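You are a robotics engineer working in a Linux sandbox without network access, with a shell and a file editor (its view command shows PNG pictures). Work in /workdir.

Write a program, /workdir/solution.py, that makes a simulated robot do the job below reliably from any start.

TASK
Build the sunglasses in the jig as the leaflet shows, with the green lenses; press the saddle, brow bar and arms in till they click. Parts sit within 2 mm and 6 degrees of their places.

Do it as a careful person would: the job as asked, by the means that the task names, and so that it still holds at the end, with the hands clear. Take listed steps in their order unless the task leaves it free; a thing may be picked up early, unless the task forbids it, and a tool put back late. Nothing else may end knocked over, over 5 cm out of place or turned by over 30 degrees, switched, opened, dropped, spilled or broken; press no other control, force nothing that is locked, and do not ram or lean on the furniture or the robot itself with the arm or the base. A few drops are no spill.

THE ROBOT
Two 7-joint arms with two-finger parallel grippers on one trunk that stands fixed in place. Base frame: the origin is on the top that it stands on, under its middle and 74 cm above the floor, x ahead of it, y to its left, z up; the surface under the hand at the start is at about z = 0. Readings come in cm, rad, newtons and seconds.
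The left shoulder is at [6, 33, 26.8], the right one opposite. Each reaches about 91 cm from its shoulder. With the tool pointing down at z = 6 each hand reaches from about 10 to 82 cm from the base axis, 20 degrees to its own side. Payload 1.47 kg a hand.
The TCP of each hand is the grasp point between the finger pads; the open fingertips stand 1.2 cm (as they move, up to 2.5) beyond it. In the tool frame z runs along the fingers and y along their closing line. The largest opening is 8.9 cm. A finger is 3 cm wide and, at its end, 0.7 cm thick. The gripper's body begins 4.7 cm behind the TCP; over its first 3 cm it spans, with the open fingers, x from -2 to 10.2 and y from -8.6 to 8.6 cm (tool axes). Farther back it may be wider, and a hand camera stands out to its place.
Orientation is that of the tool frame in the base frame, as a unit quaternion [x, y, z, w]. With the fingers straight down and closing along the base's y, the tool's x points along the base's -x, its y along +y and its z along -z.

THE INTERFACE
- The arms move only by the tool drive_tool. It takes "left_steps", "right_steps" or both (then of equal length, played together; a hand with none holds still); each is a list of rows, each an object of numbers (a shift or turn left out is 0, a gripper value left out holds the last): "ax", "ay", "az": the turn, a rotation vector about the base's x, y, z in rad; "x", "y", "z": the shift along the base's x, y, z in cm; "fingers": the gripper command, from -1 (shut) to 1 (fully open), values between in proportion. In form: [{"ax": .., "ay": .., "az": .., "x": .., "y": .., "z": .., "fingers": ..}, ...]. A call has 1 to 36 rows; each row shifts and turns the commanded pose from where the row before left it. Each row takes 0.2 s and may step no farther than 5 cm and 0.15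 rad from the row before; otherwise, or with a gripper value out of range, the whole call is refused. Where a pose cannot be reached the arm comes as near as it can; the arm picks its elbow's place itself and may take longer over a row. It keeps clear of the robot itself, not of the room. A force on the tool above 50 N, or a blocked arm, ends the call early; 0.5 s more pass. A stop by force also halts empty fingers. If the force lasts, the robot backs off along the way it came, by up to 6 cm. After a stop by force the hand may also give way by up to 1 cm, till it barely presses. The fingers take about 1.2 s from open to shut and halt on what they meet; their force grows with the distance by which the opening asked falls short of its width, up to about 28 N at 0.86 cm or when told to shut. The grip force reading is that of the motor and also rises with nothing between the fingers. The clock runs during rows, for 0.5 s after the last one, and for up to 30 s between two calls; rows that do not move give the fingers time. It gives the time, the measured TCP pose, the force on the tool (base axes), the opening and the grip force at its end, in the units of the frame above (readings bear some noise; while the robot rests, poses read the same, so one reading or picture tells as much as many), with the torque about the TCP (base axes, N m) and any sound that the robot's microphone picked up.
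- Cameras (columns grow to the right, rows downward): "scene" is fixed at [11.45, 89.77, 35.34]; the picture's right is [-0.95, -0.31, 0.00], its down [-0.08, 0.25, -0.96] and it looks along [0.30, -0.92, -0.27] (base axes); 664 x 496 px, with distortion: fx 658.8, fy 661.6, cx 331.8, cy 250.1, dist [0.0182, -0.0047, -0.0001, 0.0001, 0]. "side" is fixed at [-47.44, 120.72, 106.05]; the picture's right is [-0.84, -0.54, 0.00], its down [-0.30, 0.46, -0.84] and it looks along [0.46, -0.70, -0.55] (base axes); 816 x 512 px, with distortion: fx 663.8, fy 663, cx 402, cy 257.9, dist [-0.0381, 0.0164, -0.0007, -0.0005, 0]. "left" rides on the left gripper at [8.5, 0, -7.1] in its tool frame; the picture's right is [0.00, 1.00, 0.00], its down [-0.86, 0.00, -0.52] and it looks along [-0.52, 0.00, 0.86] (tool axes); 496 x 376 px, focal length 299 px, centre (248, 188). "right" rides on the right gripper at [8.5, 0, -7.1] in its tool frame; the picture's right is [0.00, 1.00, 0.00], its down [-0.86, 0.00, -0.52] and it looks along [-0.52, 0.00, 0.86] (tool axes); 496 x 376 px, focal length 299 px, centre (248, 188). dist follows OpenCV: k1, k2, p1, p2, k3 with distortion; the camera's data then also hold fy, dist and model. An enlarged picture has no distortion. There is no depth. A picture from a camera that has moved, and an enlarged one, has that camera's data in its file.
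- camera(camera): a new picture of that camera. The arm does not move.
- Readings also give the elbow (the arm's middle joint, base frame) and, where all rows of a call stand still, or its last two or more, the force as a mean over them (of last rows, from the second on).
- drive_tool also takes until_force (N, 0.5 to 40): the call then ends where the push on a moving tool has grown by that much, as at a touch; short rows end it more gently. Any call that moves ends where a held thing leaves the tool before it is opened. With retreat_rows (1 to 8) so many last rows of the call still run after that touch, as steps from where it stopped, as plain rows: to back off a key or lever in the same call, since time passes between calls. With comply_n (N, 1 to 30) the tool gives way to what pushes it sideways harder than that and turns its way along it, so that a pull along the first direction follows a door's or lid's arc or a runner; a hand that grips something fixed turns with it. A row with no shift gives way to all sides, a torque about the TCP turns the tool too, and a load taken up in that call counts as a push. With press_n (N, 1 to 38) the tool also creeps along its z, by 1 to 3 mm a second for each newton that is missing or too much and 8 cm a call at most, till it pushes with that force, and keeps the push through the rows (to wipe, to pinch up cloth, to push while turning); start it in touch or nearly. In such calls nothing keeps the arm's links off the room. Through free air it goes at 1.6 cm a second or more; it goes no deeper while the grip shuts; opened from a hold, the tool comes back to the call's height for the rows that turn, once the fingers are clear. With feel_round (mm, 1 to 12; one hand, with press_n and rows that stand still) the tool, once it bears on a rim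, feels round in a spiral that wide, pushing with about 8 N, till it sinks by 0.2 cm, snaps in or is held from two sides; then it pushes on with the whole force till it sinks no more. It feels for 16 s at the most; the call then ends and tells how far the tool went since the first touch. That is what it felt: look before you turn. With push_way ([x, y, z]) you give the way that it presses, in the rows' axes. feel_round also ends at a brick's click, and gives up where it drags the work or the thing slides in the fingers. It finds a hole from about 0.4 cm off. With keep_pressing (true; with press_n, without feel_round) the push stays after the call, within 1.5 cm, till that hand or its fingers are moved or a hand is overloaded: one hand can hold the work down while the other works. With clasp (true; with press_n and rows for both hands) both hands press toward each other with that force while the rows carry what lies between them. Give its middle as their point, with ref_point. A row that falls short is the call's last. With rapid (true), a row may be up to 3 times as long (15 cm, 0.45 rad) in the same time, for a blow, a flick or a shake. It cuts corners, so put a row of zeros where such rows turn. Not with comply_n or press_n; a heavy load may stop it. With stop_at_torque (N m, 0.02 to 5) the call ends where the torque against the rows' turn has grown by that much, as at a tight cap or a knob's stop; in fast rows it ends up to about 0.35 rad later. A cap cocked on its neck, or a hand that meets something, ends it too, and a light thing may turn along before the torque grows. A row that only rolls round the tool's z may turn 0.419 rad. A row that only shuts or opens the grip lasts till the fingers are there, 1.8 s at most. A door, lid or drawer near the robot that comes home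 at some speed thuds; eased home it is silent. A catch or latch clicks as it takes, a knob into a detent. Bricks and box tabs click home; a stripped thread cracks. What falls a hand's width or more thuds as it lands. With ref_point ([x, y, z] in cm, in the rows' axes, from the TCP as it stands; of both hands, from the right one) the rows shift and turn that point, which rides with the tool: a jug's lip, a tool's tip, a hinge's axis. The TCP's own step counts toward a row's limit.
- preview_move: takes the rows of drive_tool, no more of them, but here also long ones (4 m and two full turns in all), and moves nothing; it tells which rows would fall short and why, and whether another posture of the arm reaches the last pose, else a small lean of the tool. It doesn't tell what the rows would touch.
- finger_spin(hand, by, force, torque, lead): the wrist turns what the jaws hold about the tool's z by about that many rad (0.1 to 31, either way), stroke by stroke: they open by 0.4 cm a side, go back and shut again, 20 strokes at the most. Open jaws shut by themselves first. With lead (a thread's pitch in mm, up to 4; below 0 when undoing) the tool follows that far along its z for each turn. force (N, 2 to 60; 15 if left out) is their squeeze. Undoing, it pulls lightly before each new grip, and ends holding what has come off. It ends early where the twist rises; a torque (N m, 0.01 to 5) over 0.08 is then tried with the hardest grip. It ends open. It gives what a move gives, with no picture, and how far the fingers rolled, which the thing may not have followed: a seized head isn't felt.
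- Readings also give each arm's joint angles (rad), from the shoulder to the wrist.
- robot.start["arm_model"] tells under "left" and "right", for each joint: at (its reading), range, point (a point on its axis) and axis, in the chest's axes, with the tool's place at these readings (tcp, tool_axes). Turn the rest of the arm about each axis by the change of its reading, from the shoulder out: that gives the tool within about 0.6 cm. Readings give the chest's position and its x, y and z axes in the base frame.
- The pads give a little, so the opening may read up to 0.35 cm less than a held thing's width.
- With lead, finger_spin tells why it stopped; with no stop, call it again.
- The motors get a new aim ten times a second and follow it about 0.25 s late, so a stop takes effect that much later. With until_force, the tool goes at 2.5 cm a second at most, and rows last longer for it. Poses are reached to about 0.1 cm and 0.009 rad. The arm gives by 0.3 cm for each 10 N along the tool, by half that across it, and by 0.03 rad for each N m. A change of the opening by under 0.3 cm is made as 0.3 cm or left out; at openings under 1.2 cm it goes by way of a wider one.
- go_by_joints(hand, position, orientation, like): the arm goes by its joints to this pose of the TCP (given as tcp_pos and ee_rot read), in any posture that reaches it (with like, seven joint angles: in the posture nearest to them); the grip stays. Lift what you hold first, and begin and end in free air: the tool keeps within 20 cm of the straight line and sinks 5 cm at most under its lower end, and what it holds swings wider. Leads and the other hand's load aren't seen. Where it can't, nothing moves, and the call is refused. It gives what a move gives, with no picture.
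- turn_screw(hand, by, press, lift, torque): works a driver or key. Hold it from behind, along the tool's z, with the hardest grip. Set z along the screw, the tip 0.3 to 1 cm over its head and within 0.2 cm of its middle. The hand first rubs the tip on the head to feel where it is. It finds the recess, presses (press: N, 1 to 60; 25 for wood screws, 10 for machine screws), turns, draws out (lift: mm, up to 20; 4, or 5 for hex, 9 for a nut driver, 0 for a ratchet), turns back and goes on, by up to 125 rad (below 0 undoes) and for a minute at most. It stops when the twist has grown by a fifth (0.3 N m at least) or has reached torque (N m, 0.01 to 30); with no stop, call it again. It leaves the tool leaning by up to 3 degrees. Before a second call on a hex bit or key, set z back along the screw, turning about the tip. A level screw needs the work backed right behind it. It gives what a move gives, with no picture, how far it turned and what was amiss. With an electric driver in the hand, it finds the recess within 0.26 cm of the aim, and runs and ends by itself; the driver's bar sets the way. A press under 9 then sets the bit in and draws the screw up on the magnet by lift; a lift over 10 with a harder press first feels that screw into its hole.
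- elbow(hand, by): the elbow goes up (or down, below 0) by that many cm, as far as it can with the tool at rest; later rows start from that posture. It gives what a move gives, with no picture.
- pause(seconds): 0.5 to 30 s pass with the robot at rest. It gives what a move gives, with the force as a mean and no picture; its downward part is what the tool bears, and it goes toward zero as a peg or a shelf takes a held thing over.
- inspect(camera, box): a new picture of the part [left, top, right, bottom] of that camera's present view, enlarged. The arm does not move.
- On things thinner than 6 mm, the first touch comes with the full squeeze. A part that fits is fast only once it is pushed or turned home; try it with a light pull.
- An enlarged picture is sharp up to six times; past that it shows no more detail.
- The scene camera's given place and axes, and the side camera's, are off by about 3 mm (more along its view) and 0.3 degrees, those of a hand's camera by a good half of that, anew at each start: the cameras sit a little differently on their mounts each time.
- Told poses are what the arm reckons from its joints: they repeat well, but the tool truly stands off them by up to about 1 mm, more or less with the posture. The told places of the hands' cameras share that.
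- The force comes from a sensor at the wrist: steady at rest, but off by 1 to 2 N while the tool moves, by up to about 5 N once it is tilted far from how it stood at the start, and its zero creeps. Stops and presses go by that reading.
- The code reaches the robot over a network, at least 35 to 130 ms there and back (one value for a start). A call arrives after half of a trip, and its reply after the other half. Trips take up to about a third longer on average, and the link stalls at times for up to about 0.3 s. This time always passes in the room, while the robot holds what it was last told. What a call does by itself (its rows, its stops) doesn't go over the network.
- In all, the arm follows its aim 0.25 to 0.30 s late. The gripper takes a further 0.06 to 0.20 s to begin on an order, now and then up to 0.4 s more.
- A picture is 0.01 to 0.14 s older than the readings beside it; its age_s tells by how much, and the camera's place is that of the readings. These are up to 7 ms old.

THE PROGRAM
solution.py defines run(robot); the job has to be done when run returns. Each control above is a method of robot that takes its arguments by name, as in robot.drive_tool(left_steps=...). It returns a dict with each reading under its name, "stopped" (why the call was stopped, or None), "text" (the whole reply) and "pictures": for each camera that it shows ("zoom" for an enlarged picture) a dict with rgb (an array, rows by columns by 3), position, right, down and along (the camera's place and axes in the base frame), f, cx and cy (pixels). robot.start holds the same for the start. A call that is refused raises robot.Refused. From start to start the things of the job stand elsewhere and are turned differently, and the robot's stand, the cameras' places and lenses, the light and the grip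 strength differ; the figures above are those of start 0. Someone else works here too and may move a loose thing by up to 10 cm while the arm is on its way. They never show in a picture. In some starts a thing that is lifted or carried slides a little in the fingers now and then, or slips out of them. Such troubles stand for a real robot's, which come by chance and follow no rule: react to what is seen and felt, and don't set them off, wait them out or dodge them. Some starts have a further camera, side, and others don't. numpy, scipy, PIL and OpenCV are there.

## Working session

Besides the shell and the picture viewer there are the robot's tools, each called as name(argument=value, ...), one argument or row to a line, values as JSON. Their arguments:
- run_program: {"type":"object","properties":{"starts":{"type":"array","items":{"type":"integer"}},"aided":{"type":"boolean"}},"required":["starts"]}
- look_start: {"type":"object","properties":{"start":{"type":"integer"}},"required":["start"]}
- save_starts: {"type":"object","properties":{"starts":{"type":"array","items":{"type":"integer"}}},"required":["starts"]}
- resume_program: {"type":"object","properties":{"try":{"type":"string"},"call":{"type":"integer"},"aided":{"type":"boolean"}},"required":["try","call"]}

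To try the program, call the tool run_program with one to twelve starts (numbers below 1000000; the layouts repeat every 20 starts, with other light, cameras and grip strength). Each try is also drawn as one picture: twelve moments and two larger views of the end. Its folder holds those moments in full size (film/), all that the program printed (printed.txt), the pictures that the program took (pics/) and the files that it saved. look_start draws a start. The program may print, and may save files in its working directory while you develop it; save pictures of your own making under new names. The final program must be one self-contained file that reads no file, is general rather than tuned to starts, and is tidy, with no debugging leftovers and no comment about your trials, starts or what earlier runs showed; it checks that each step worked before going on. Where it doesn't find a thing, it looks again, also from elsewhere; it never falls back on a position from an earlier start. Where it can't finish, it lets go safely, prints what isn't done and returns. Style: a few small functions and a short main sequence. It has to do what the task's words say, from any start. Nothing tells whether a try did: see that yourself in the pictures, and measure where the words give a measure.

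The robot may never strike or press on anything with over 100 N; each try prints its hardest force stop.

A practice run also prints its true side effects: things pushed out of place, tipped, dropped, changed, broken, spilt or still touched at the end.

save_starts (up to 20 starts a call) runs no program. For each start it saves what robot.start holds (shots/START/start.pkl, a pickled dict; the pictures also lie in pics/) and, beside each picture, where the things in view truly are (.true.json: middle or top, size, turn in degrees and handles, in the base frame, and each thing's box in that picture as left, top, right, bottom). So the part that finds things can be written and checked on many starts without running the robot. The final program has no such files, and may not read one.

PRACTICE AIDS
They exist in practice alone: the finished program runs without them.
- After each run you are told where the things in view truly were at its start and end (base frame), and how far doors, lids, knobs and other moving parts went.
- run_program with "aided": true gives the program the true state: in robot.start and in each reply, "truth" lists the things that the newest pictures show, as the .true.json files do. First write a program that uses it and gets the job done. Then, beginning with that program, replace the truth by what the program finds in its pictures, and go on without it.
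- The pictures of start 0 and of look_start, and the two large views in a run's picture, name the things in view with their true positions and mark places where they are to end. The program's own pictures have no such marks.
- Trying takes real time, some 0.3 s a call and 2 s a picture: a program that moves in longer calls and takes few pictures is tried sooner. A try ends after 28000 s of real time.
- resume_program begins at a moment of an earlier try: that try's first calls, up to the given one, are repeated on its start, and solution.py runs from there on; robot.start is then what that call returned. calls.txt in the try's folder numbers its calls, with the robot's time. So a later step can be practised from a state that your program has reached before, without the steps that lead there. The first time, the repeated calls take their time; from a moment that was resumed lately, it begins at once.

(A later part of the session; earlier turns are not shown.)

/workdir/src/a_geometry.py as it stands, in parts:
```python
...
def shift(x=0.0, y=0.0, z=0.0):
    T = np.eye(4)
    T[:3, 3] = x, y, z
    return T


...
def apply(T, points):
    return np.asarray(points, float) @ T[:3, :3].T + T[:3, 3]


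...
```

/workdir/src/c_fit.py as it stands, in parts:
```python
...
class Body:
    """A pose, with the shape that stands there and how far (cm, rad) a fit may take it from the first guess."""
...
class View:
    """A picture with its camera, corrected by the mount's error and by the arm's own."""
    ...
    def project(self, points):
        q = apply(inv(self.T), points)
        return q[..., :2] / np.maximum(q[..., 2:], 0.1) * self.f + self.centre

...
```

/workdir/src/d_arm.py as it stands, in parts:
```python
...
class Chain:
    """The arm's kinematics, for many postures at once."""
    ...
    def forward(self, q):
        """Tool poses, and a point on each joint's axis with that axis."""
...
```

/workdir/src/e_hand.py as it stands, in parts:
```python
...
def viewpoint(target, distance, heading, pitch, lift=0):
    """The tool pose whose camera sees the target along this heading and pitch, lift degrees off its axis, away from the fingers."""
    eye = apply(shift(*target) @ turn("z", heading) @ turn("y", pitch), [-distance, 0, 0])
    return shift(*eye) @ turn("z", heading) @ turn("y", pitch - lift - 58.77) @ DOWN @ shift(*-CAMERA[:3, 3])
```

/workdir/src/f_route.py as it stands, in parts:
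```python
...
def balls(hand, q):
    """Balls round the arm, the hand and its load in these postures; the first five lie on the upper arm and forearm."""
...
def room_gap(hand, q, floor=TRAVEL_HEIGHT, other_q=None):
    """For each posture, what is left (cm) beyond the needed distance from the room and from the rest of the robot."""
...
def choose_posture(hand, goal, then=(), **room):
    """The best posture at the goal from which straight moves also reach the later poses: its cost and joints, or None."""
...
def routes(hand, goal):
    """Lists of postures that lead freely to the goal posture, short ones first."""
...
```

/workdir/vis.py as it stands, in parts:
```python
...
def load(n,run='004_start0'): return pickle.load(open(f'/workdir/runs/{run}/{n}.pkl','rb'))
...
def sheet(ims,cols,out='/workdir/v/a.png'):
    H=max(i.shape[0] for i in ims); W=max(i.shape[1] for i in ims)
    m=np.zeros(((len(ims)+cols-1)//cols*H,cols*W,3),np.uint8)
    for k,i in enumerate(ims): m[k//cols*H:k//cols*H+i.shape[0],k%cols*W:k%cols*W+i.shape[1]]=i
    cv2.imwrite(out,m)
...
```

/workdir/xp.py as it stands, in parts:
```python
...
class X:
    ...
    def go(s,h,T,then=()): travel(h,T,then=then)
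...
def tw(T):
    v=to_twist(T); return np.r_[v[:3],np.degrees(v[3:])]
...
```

View /workdir/runs/020_start45/film.png

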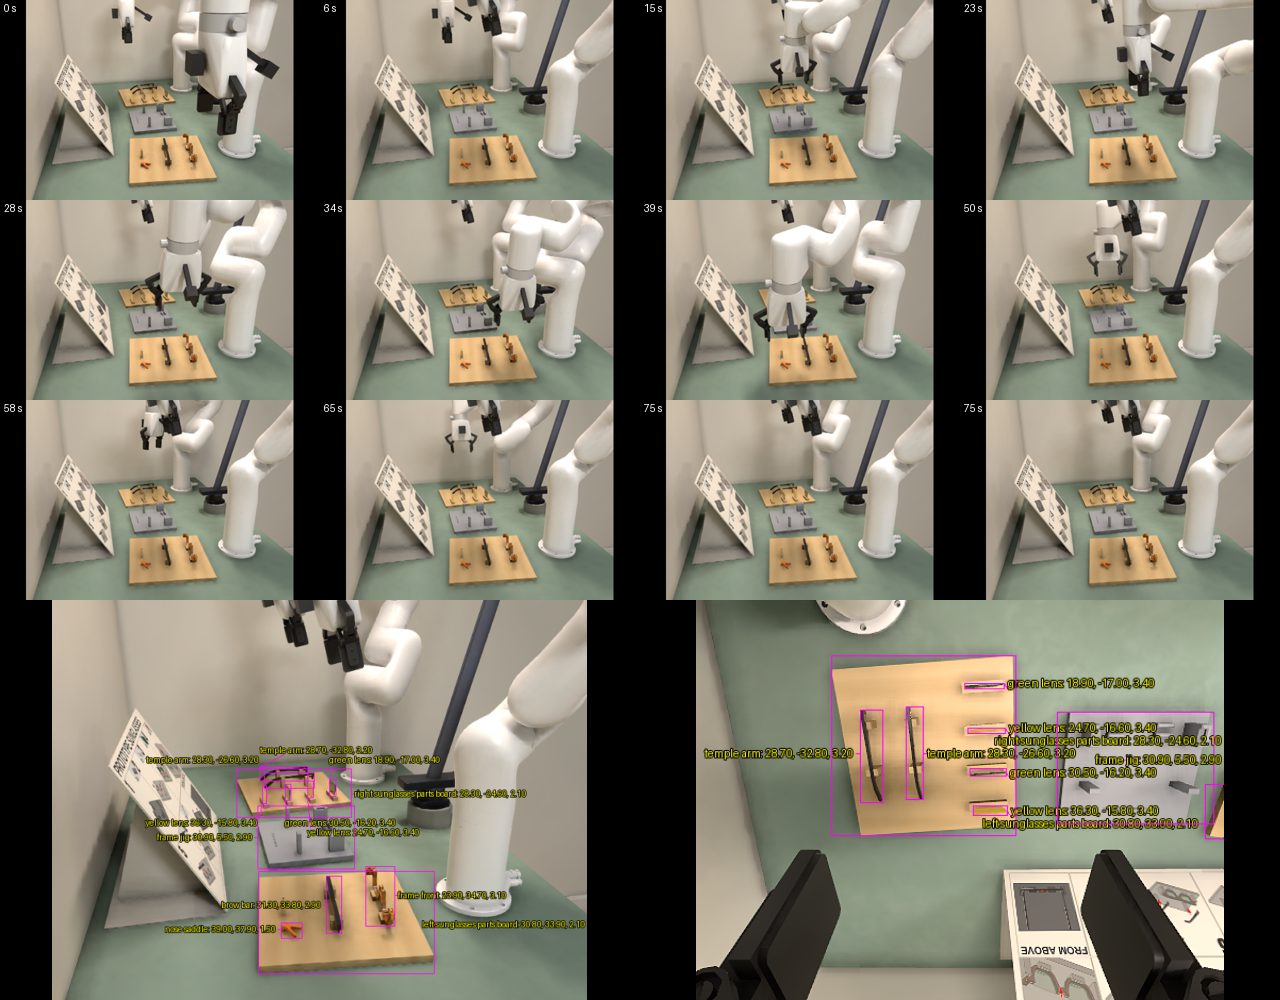

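```bash
cd /workdir && cat > solution.py <<'EOF'
import sys; sys.path.insert(0,'/workdir')
from xp import *
def run(robot):
    x=X(robot); L,R=x.L,x.R
    x.right_wall=5.5-60; x.far_wall=70; x.leaflet=Body(LEAFLET,shift(48,8.3))
    T=viewpoint([28.3,-24.6,2.1],32,0,60,8); c,q=choose_posture(R,T); print('from',R.joints,'to',q,next(routes(R,q)))
    s=np.linspace(0,1,8)[:,None]; Q=R.joints+s*(q-R.joints); print(room_gap(R,Q))
    try: x.go(R,T)
    except Trouble as e: print(e)
    print(R.joints,x.now['right_elbow'],tw(R.T)); C,r=balls(R,R.joints); print(np.c_[C[0],r][:10])
    for n in 'scene','side','left':
        try: cv2.imwrite(n+'.png',robot.camera(camera=n)['pictures'][n]['rgb'][...,::-1])
        except Exception as e: print(e)
EOF
```

```text
(no output)
```

resume_program(
  try="runs/020_start45",
  call=27,
)

```text
start 45: the program ran to its end; ended at 59 s after 4 calls; force stops 0; side effects: none; picture: runs/021_start45/film.png
truly, at the start (base frame, cm): frame front middle [23.9, 34.7, 3.1], turned -97.0 degrees; green lens middle [18.9, -17.0, 3.4], turned -86.0 degrees; green lens middle [30.5, -16.2, 3.4], turned -86.0 degrees; nose saddle middle [39.0, 37.9, 1.5], turned 59.0 degrees; brow bar middle [31.3, 33.8, 2.9], turned -97.0 degrees; temple arm middle [28.3, -26.6, 3.2], turned -86.0 degrees; temple arm middle [28.7, -32.8, 3.2], turned -86.0 degrees; yellow lens middle [36.3, -15.8, 3.4], turned -86.0 degrees; yellow lens middle [24.7, -16.6, 3.4], turned -86.0 degrees; sunglasses leaflet middle [57.7, 8.3, 13.3], turned -90.0 degrees; frame jig middle [30.9, 5.5, 2.9], turned -90.0 degrees; right sunglasses parts board middle [28.3, -24.6, 2.1], turned -86.0 degrees; red tape gun middle [22.3, 92.9, 2.9], turned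 10.0 degrees; left sunglasses parts board middle [30.8, 33.9, 2.1], turned -97.0 degrees
truly, at the end (base frame, cm): frame front middle [23.9, 34.7, 3.1], turned -97.0 degrees; green lens middle [18.9, -17.0, 3.4], turned -86.0 degrees; green lens middle [30.5, -16.2, 3.4], turned -86.0 degrees; nose saddle middle [39.0, 37.9, 1.5], turned 59.0 degrees; brow bar middle [31.3, 33.8, 2.9], turned -97.0 degrees; temple arm middle [28.3, -26.6, 3.2], turned -86.0 degrees; temple arm middle [28.7, -32.8, 3.2], turned -86.0 degrees; yellow lens middle [24.7, -16.6, 3.4], turned -86.0 degrees; yellow lens middle [36.3, -15.8, 3.4], turned -86.0 degrees; right sunglasses parts board middle [28.3, -24.6, 2.1], turned -86.0 degrees; frame jig middle [30.9, 5.5, 2.9], turned -90.0 degrees; left sunglasses parts board middle [30.8, 33.9, 2.1], turned -97.0 degrees
from [0.841 0.122 0.042 1.958 0.094 1.14  0.843] to [ 0.368 -1.298  0.137  2.864  0.085  1.465 -2.734] []
[2.808 6.416 6.679 3.836 1.931 1.002 1.012 0.53 ]
   >> the right forearm leant on something, up to 59 N | stopped (right hand): the arm was blocked; the commanded pose is now the measured one
the right arm was stopped on its way
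[ 0.489 -0.899  0.12   2.611  0.087  1.368 -1.731] [-11.71, -41.7, 49.09] [ 25.52  -18.2    27.59   73.982 161.659   3.735]
[[ -4.123 -38.386  35.941   8.   ]
 [-14.246 -43.773  45.063   6.5  ]
 [-11.676 -41.692  49.137   8.   ]
 [-11.112 -40.492  56.772   7.   ]
 [ -1.578 -34.644  55.149   5.5  ]
 [  8.245 -28.62   53.477   5.5  ]
 [ 17.779 -22.773  51.854   6.5  ]
 [ 24.282 -18.776  51.598   6.   ]
 [ 24.606 -18.631  45.609   5.   ]
 [ 24.93  -18.486  39.619   5.5  ]]
```

```bash
cd /workdir && ls runs/021_start45/*.png; python - <<'EOF'
import cv2,numpy as np,os
ims=[cv2.imread(f) for f in ['runs/021_start45/scene.png','runs/021_start45/side.png','shots/5/pics/000_side.png','shots/0/pics/000_side.png'] if os.path.exists(f)]
from vis import sheet
sheet(ims,2); im=cv2.imread('v/a.png'); cv2.imwrite('v/a.png',cv2.resize(im,None,fx=.85,fy=.85,interpolation=cv2.INTER_AREA))
EOF
```

```text
runs/021_start45/film.png
runs/021_start45/left.png
runs/021_start45/scene.png
runs/021_start45/side.png
```

View /workdir/v/a.png

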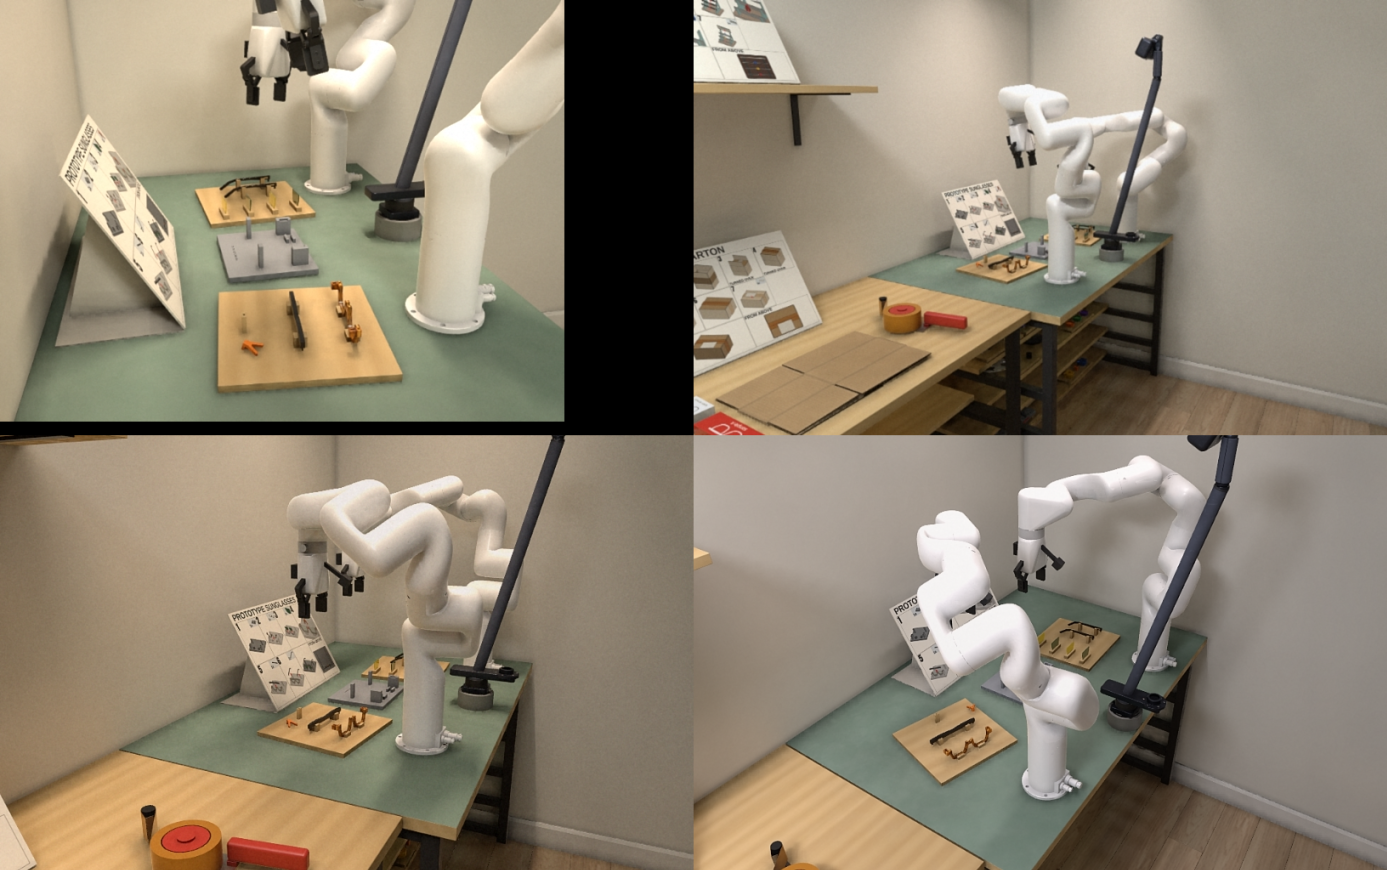

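```bash
cd /workdir && cat > t_arm.py <<'EOF'
from vis import *
import sys
def sph(ch,q):
    T,p,a=ch.forward(q); p,a,T=p[0],a[0],T[0]
    shoulder,upper,elbow,wrist,flange=p[1],p[2],p[3],p[4],p[6]
    bend=wrist+a[4]*((elbow-wrist)@a[4])
    mix=lambda u,v,s:u+s*(v-u)
    return [(shoulder,7),(shoulder+7*a[1],6.5),(mix(shoulder,upper,.35)+4.5*a[1],6),(mix(shoulder,upper,.65),5.5),(elbow,6.5),(elbow+7.5*a[3],5.5),
      (mix(bend,wrist,.15)+5.5*a[3],5.5),(mix(bend,wrist,.4),5),(mix(bend,wrist,.6),5),(mix(bend,wrist,.8)+4*a[5],5),(wrist+5.5*a[5],5),(wrist,5.5),(flange-9*T[:3,2],5.5),(flange-3*T[:3,2],5),(flange+3*T[:3,2],5.5)]
ims=[]
for s in map(int,sys.argv[1:]):
    d=pickle.load(open(f'shots/{s}/start.pkl','rb'))
    if 'side' not in d['pictures']: print('no side',s); continue
    v=View(d['pictures']['side'],Body(None,np.eye(4))); im=cv2.resize(v.rgb[...,::-1],None,fx=1.5,fy=1.5); U=[]
    for side,col in (('left',(0,0,255)),('right',(255,0,0))):
        ch=Chain(d['arm_model'][side],np.array(d['chest position']))
        for c,r in sph(ch,np.array(d[side+'_joint angles'])):
            uv=(v.project(c)+.5)*1.5; U.append(uv); cv2.circle(im,tuple(uv.astype(int)),int(1.5*r*v.f/apply(inv(v.T),c)[2]),col,1,cv2.LINE_AA)
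    c=np.mean(U,0).astype(int); x0,y0=max(c[0]-250,0),max(c[1]-200,0); ims.append(im[y0:y0+450,x0:x0+500])
sheet(ims[:6],3)
print(d['arm_model']['right']['axis'],d['arm_model']['right']['at'])
EOF
python t_arm.py 0 1 2 3 4 5 6 7 8 9 10 11
```

```text
[[0.0, 0.0, 1.0], [-0.9106, 0.4133, 0.0], [-0.2113, -0.4655, 0.8594], [-0.4885, 0.8119, 0.3197], [0.7995, 0.5632, -0.2086], [-0.5757, 0.8176, 0.001], [-0.0027, -0.0007, -1.0]] [1.14459, -0.53669, -0.67544, 2.22739, -0.33196, 1.36328, -2.52602]
```

View /workdir/v/a.png

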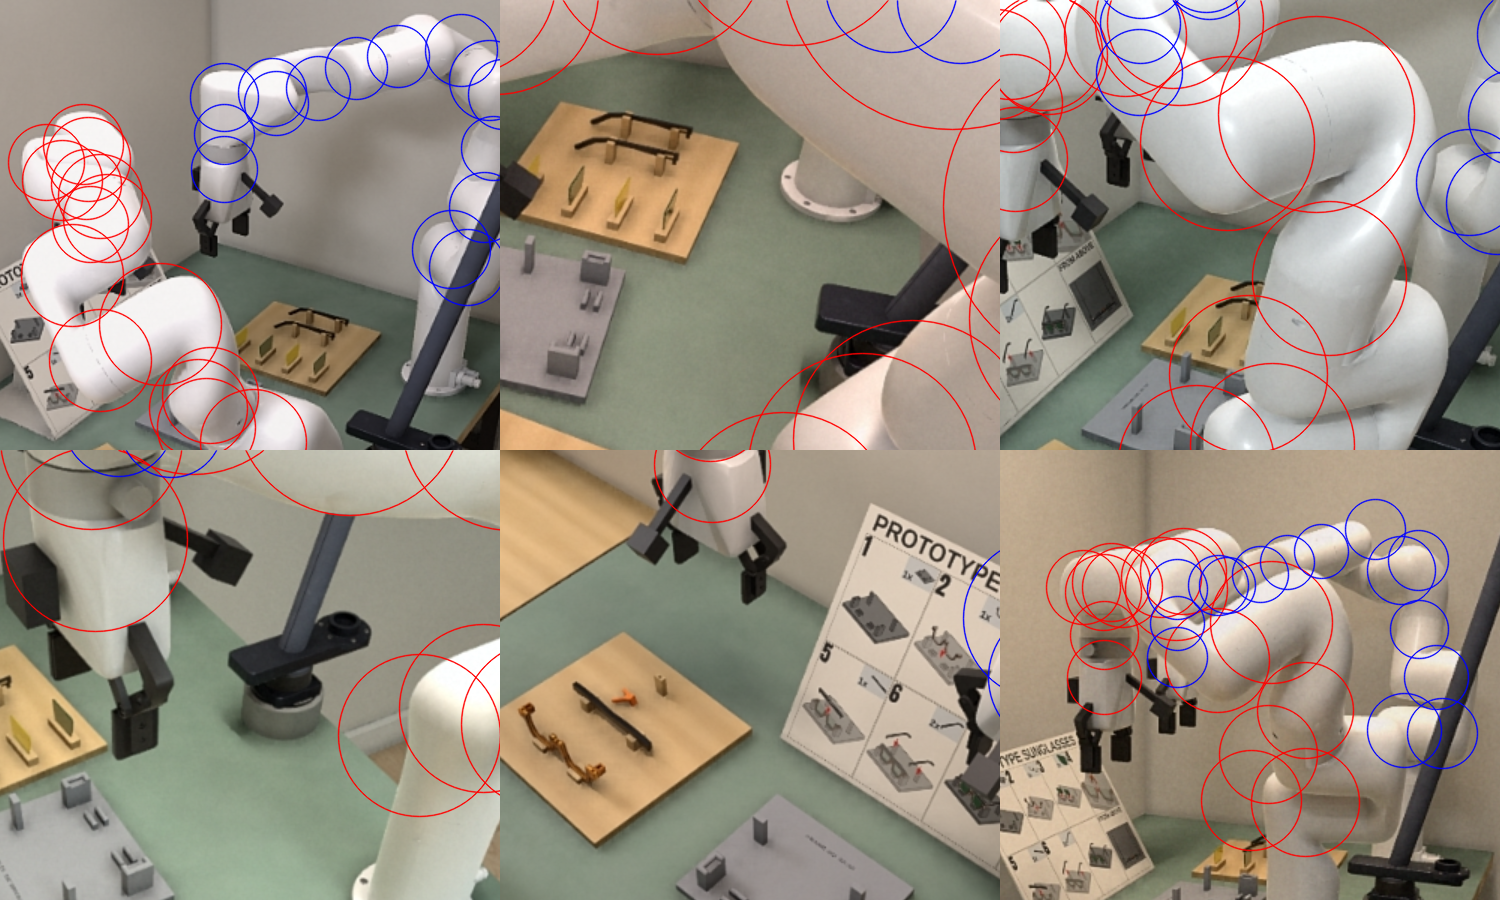

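```bash
cd /workdir; ls; wc -l src/*.py *.py; cat src/a_geometry.py src/b_parts.py
```

```text
__pycache__
collect.py
dev.py
meas.py
mont.py
pics
runs
shots
show.py
solution.py
src
start0
t_arm.py
t_frame.py
t_hand.py
t_jig.py
t_lens.py
t_lens2.py
tr.py
v
vis.py
xp.py
  155 src/a_geometry.py
   91 src/b_parts.py
  112 src/c_fit.py
   65 src/d_arm.py
   92 src/e_hand.py
  107 src/f_route.py
   32 collect.py
   54 dev.py
   26 meas.py
   15 mont.py
   11 show.py
   13 solution.py
   21 t_arm.py
   52 t_frame.py
   42 t_hand.py
   19 t_jig.py
   23 t_lens.py
    8 t_lens2.py
    7 tr.py
   58 vis.py
   70 xp.py
 1073 total
import itertools

import cv2
import numpy as np
from scipy.spatial.transform import Rotation


# ---------------------------------------------------------------- poses (4 x 4, cm)

def shift(x=0.0, y=0.0, z=0.0):
    T = np.eye(4)
    T[:3, 3] = x, y, z
    return T


def turn(axis, degrees):
    T = np.eye(4)
    T[:3, :3] = Rotation.from_euler(axis, degrees, degrees=True).as_matrix()
    return T


def from_twist(v):
    T = shift(*v[:3])
    T[:3, :3] = Rotation.from_rotvec(v[3:]).as_matrix()
    return T


def to_twist(T):
    return np.r_[T[:3, 3], Rotation.from_matrix(T[:3, :3]).as_rotvec()]


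def inv(T):
    out = np.eye(4)
    out[:3, :3] = T[:3, :3].T
    out[:3, 3] = -T[:3, :3].T @ T[:3, 3]
    return out


def apply(T, points):
    return np.asarray(points, float) @ T[:3, :3].T + T[:3, 3]


def unit(v):
    return v / (np.linalg.norm(v, axis=-1, keepdims=True) + 1e-12)


def cross2(a, b):
    return a[..., 0] * b[..., 1] - a[..., 1] * b[..., 0]


# ---------------------------------------------------------------- solids

class Prism:
    """An outline in the x-z plane, drawn out from y0 to y1, with bevelled edges."""

    def __init__(self, outline, y0, y1, bevel=0.0):
        a = np.array(outline, float)
        self.a = a if cross2(a, np.roll(a, -1, 0)).sum() > 0 else a[::-1]
        self.d = np.roll(self.a, -1, 0) - self.a
        self.y0, self.y1, self.bevel = min(y0, y1), max(y0, y1), bevel
        self.low = np.insert(a.min(0), 1, self.y0)
        self.high = np.insert(a.max(0), 1, self.y1)

    def covers(self, q):
        """Which of the x-z points lie within the outline."""
        r = q[:, None] - self.a
        spans = (r[..., 1] < 0) != (r[..., 1] < self.d[:, 1])
        return (spans & ((cross2(self.d, r) > 0) == (self.d[:, 1] > 0))).sum(1) % 2 == 1

    def distance(self, p):
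        """The points' distances from the surface, below zero within it."""
        q = p[:, ::2]
        r = q[:, None] - self.a
        t = np.clip((r * self.d).sum(2) / (self.d ** 2).sum(1), 0, 1)
        flat = np.linalg.norm(r - t[..., None] * self.d, axis=2).min(1) * np.where(self.covers(q), -1, 1)
        deep = np.maximum(self.y0 - p[:, 1], p[:, 1] - self.y1)
        return np.hypot(np.maximum(flat, 0), np.maximum(deep, 0)) + np.minimum(np.maximum(flat, deep), 0)

    def hides(self, p, eye):
        """Which of the points the prism hides from the eye."""
        ray = eye - p + 1e-9
        t0, t1 = (self.low - p) / ray, (self.high - p) / ray
        enter = np.maximum(np.minimum(t0, t1).max(1), 0)
        leave = np.minimum(np.maximum(t0, t1).min(1), 1)
        hit = enter < leave
        if hit.any():
            q = (p + (enter[:, None] + 1e-6) * ray)[hit, ::2]
            way = ((leave - enter)[:, None] * ray)[hit, None, ::2]
            r = self.a - q[:, None]
            det = cross2(way, self.d) + 1e-12
            s, t = cross2(r, self.d) / det, cross2(r, way) / det
            hit[hit] = self.covers(q) | ((s > 0) & (s < 1) & (t >= 0) & (t <= 1)).any(1)
        return hit

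    def edges(self):
        """Each convex edge: its two ends and the normals of the faces that meet in it."""
        normals = unit(np.c_[self.d[:, 1], 0 * self.d[:, 0], -self.d[:, 0]])
        for i, ((x, z), (dx, dz)) in enumerate(zip(self.a, self.d)):
            for y, side in (self.y0, -1), (self.y1, 1):
                yield (x, y, z), (x + dx, y, z + dz), normals[i], (0, side, 0)
            if cross2(self.d[i - 1], self.d[i]) > 0:
                yield (x, self.y0, z), (x, self.y1, z), normals[i - 1], normals[i]


def box(x0, x1, y0, y1, z0, z1, bevel=0.0):
    return Prism([(x0, z0), (x1, z0), (x1, z1), (x0, z1)], y0, y1, bevel)


def mirrored(half):
    return half + [(-x, z) for x, z in half[::-1] if x]


class Shape:
    """A solid made of prisms, with points along its edges and along the lines drawn on it."""

    def __init__(self, prisms, spacing, lines=()):
        self.prisms = prisms
        rows = [(*edge, prism.bevel) for prism in prisms for edge in prism.edges()]
        rows += [(a, b, normal, normal, 0.0) for a, b, normal in lines]
        samples = []
        for a, b, n1, n2, bevel in rows:
            a, way = np.array(a, float), np.subtract(b, a)
            count = max(1, round(np.linalg.norm(way) / spacing))
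            samples += [np.r_[a + way * (k + 0.5) / count, unit(way), n1, n2, bevel] for k in range(count)]
        s = np.array(samples)
        p, n1, n2 = s[:, :3], s[:, 6:9], s[:, 9:12]
        drawn = (n1 * n2).sum(1) > 0.99999
        bare = (self.distance(p + 0.02 * n1 - 0.012 * n2) > 0) & (self.distance(p + 0.02 * n2 - 0.012 * n1) > 0)
        s, self.drawn = s[bare | drawn], drawn[bare | drawn]
        self.points, self.tangents, self.n1, self.n2, self.bevel = s[:, :3], s[:, 3:6], s[:, 6:9], s[:, 9:12], s[:, 12]
        self.low, self.high = self.points.min(0), self.points.max(0)
        self.middle = (self.low + self.high) / 2
        ways = np.array(list(itertools.product((-1, 0, 1), repeat=3))) / (self.high - self.low)
        self.hull = self.points[np.unique((self.points @ ways.T).argmax(0))]

    def distance(self, p):
        return np.min([prism.distance(p) for prism in self.prisms], axis=0)

    def hides(self, p, eye):
        return np.any([prism.hides(p, eye) for prism in self.prisms], axis=0)

    def outline(self, eye):
        """The edge points that face the eye: places, tangents, outward directions, and which are contours."""
        sight = unit(eye - self.points)
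        f1, f2 = (sight * self.n1).sum(1), (sight * self.n2).sum(1)
        contour = (f1 > 0) != (f2 > 0)
        sharp = (self.n1 * self.n2).sum(1) < 0.6
        crease = (np.minimum(f1, f2) > 0.15) & (self.drawn | sharp)
        out = unit(np.cross(self.tangents, sight))
        out *= np.sign((out * (self.n1 + self.n2)).sum(1) + 1e-9)[:, None]
        first = (out * self.n1).sum(1) < (out * self.n2).sum(1)
        inset = np.where(contour[:, None], np.where(first[:, None], self.n1, self.n2), (self.n1 + self.n2) / 2)
        points = self.points - (self.bevel * sharp)[:, None] * inset
        use = (contour | crease) & (np.abs((sight * self.tangents).sum(1)) < 0.95)
        return points[use], self.points[use] + 0.015 * (self.n1 + self.n2)[use], self.tangents[use], out[use], contour[use]


# ---------------------------------------------------------------- the things of the job
# In the jig, a thing's x runs to the robot's right, its y away from the robot and its z up.

def socket(x0, x1, y0, y1, z):
    corners = [(x0, y0, z), (x1, y0, z), (x1, y1, z), (x0, y1, z)]
    return [(corners[i - 1], corners[i], (0, 0, 1)) for i in range(4)]


def jig_shape():
    prisms = [box(-10, 10, -8.5, 8.5, 0.2, 1.4, 0.1)]
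    for s in 1, -1:
        prisms += [box(s * 6.6, s * 8.03, -7, -3.95, 1.4, 4.52), box(s * 7.34, s * 8.03, -7, -3.95, 4.52, 4.91),
                   box(s * 6.6, s * 7.34, -7, -6.39, 4.52, 4.91), box(s * 6.6, s * 7.34, -4.56, -3.95, 4.52, 4.91),
                   box(s * 2.2, s * 4.6, -7, -6.39, 1.4, 2.39), box(s * 2.2, s * 4.6, -5.61, -5, 1.4, 2.39),
                   box(s * 6.1, s * 7.6, 1.6, 2.4, 1.4, 5.8, 0.03)]
    return Shape(prisms, 0.3)


def front_shape():
    notch = [(0, 3.41), (0.49, 3.41), (0.49, 3.8)]
    opening = [(1.15, 3.8), (1.17, 3.2), (1.26, 2.55), (1.49, 1.91), (1.72, 1.32), (1.92, 1.0), (2.31, 0.79), (2.9, 0.64),
               (3.6, 0.61), (4.41, 0.67), (5.04, 0.93), (5.32, 1.29), (5.52, 1.99), (5.69, 2.7), (5.7, 3.8)]
    groove = [(0.92, 3.8), (0.94, 3.17), (1.04, 2.49), (1.5, 1.2), (1.77, 0.82), (2.23, 0.57), (2.87, 0.41), (3.6, 0.38),
              (4.47, 0.45), (5.18, 0.75), (5.53, 1.19), (5.92, 2.67), (5.93, 3.8)]
    outside = [(7.3, 3.8), (7.3, 2.7), (6.42, 2.7), (6.27, 2.51), (5.87, 1.06), (5.67, 0.67), (5.29, 0.35), (4.6, 0.08),
               (3.6, 0), (2.5, 0.07), (1.84, 0.32), (1.39, 0.65), (1.09, 1.27), (0.66, 2.52), (0.52, 2.7), (0, 2.7)]
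    face = mirrored(notch + opening + outside)
    prisms = [Prism(face, -0.345, -0.13, 0.03), Prism(face, 0.13, 0.345, 0.03), Prism(mirrored(notch + groove + outside), -0.13, 0.13)]
    lines = socket(-0.23, 0.23, -0.13, 0.13, 3.41)
    for s in 1, -1:
        prisms.append(box(s * 6.4, s * 7.3, 0.345, 1.4, 2.72, 3.79, 0.03))
        lines += socket(s * 6.57, s * 7.03, -0.13, 0.13, 3.8) + socket(s * 6.67, s * 7.03, 0.6, 1.15, 3.79)
    return Shape(prisms, 0.15, lines)


def lens_shape():
    """Its nose side, which is cut away more, lies toward -x."""
    outline = [(-2.32, 3.79), (-2.48, 3.63), (-2.47, 2.95), (-2.34, 2.0), (-1.77, 0.57), (-1.56, 0.37), (-0.91, 0.07), (-0.56, 0),
               (0.69, 0), (1.0, 0.04), (1.79, 0.36), (1.97, 0.58), (2.1, 0.85), (2.43, 2.05), (2.48, 2.35), (2.48, 3.63), (2.32, 3.79)]
    return Shape([Prism(outline, -0.11, 0.11, 0.04)], 0.12)


def saddle_shape():
    body = [(0.45, 0.385), (0.54, -0.5), (1.29, -2.0), (1.2, -2.3), (0.955, -2.235), (0.25, -0.895), (0, -0.79)]
    return Shape([Prism(mirrored(body), 0.39, 0.91, 0.03), box(-0.45, 0.45, -0.34, 0.39, 0, 0.385, 0.03),
                  box(-0.2, 0.2, -0.11, 0.11, -0.44, 0)], 0.08)


def brow_shape():
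    half = [(0, 0.82), (1.6, 1.01), (3.4, 1.16), (4.7, 1.16), (6.2, 1.1), (7.3, 0.99), (7.3, 0)]
    pegs = [box(s * 6.6, s * 7.0, -0.11, 0.11, -0.65, 0) for s in (1, -1)]
    return Shape([Prism(mirrored(half), -0.35, 0.35, 0.03)] + pegs, 0.12)


def temple_shape():
    """Its own x runs from the peg to the ear piece."""
    side = [(-0.45, 0), (2.48, 0), (4.99, 0.27), (8.9, 0.27), (10.38, -0.17), (12.69, -1.85), (13.25, -1.5), (13.12, -1.29),
            (10.86, 0.31), (9.07, 0.82), (-0.45, 0.97)]
    return Shape([Prism(side, -0.22, 0.22, 0.04), box(-0.25, 0.25, -0.155, 0.155, -0.62, 0)], 0.12)


def finger_reach(width):
    """How far the fingertips stand beyond the TCP at this opening."""
    return np.sqrt(5.47 ** 2 - (width / 2 - 0.935) ** 2) - 3.03


def finger_prisms(width):
    tip, prisms = finger_reach(width), []
    for s in 1, -1:
        for half, end, corner, inner, outer in (1.5, tip - 0.1, 0.3, 0, 0.1), (1.6, tip, 0.35, 0.1, 0.65), (0.85, tip - 0.8, 0.6, 0.65, 1.32):
            rounded = [(half, tip - 3.9), (half, end - corner), (half - 0.3 * corner, end - 0.3 * corner), (half - corner, end)]
            prisms.append(Prism(mirrored(rounded), s * (width / 2 + inner), s * (width / 2 + outer)))
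    return prisms


def palm_prisms(width):
    """The hand behind the fingers: knuckles and body, without the camera."""
    root, y = finger_reach(width) - 3.9, width / 2
    knuckles = [box(-1.45, 1.45, s * (y + 0.1), s * (y + 1.8), -5, root) for s in (1, -1)]
    links = [box(-0.8, 0.8, s * y, s * (5 + 0.8 * y), -10.5, root - 1.6) for s in (1, -1)]
    return knuckles + links + [Prism([(-2.1, -4.7), (2.6, -4.7), (3.8, -15), (-3.8, -15)], -5.3, 5.3), box(-6, -3.5, -1.7, 1.7, -12.5, -8)]


LEAFLET = Shape([Prism([(0, 0), (19.3, 0), (19.3, 26.5)], -21, 21)], 1.0)
CAMERA_BOX = Prism([(3.5, -13), (11, -10.5), (11, -6.3), (7, -6.3), (3.5, -11.5)], -1.8, 1.8)
CAMERA = shift(8.53, -0.07, -7.07) @ turn("y", -31.23) @ turn("z", 90)
DOWN = turn("y", 180)
JIG, FRONT, LENS, SADDLE, BROW, TEMPLE = jig_shape(), front_shape(), lens_shape(), saddle_shape(), brow_shape(), temple_shape()
LENS.clear = True
```

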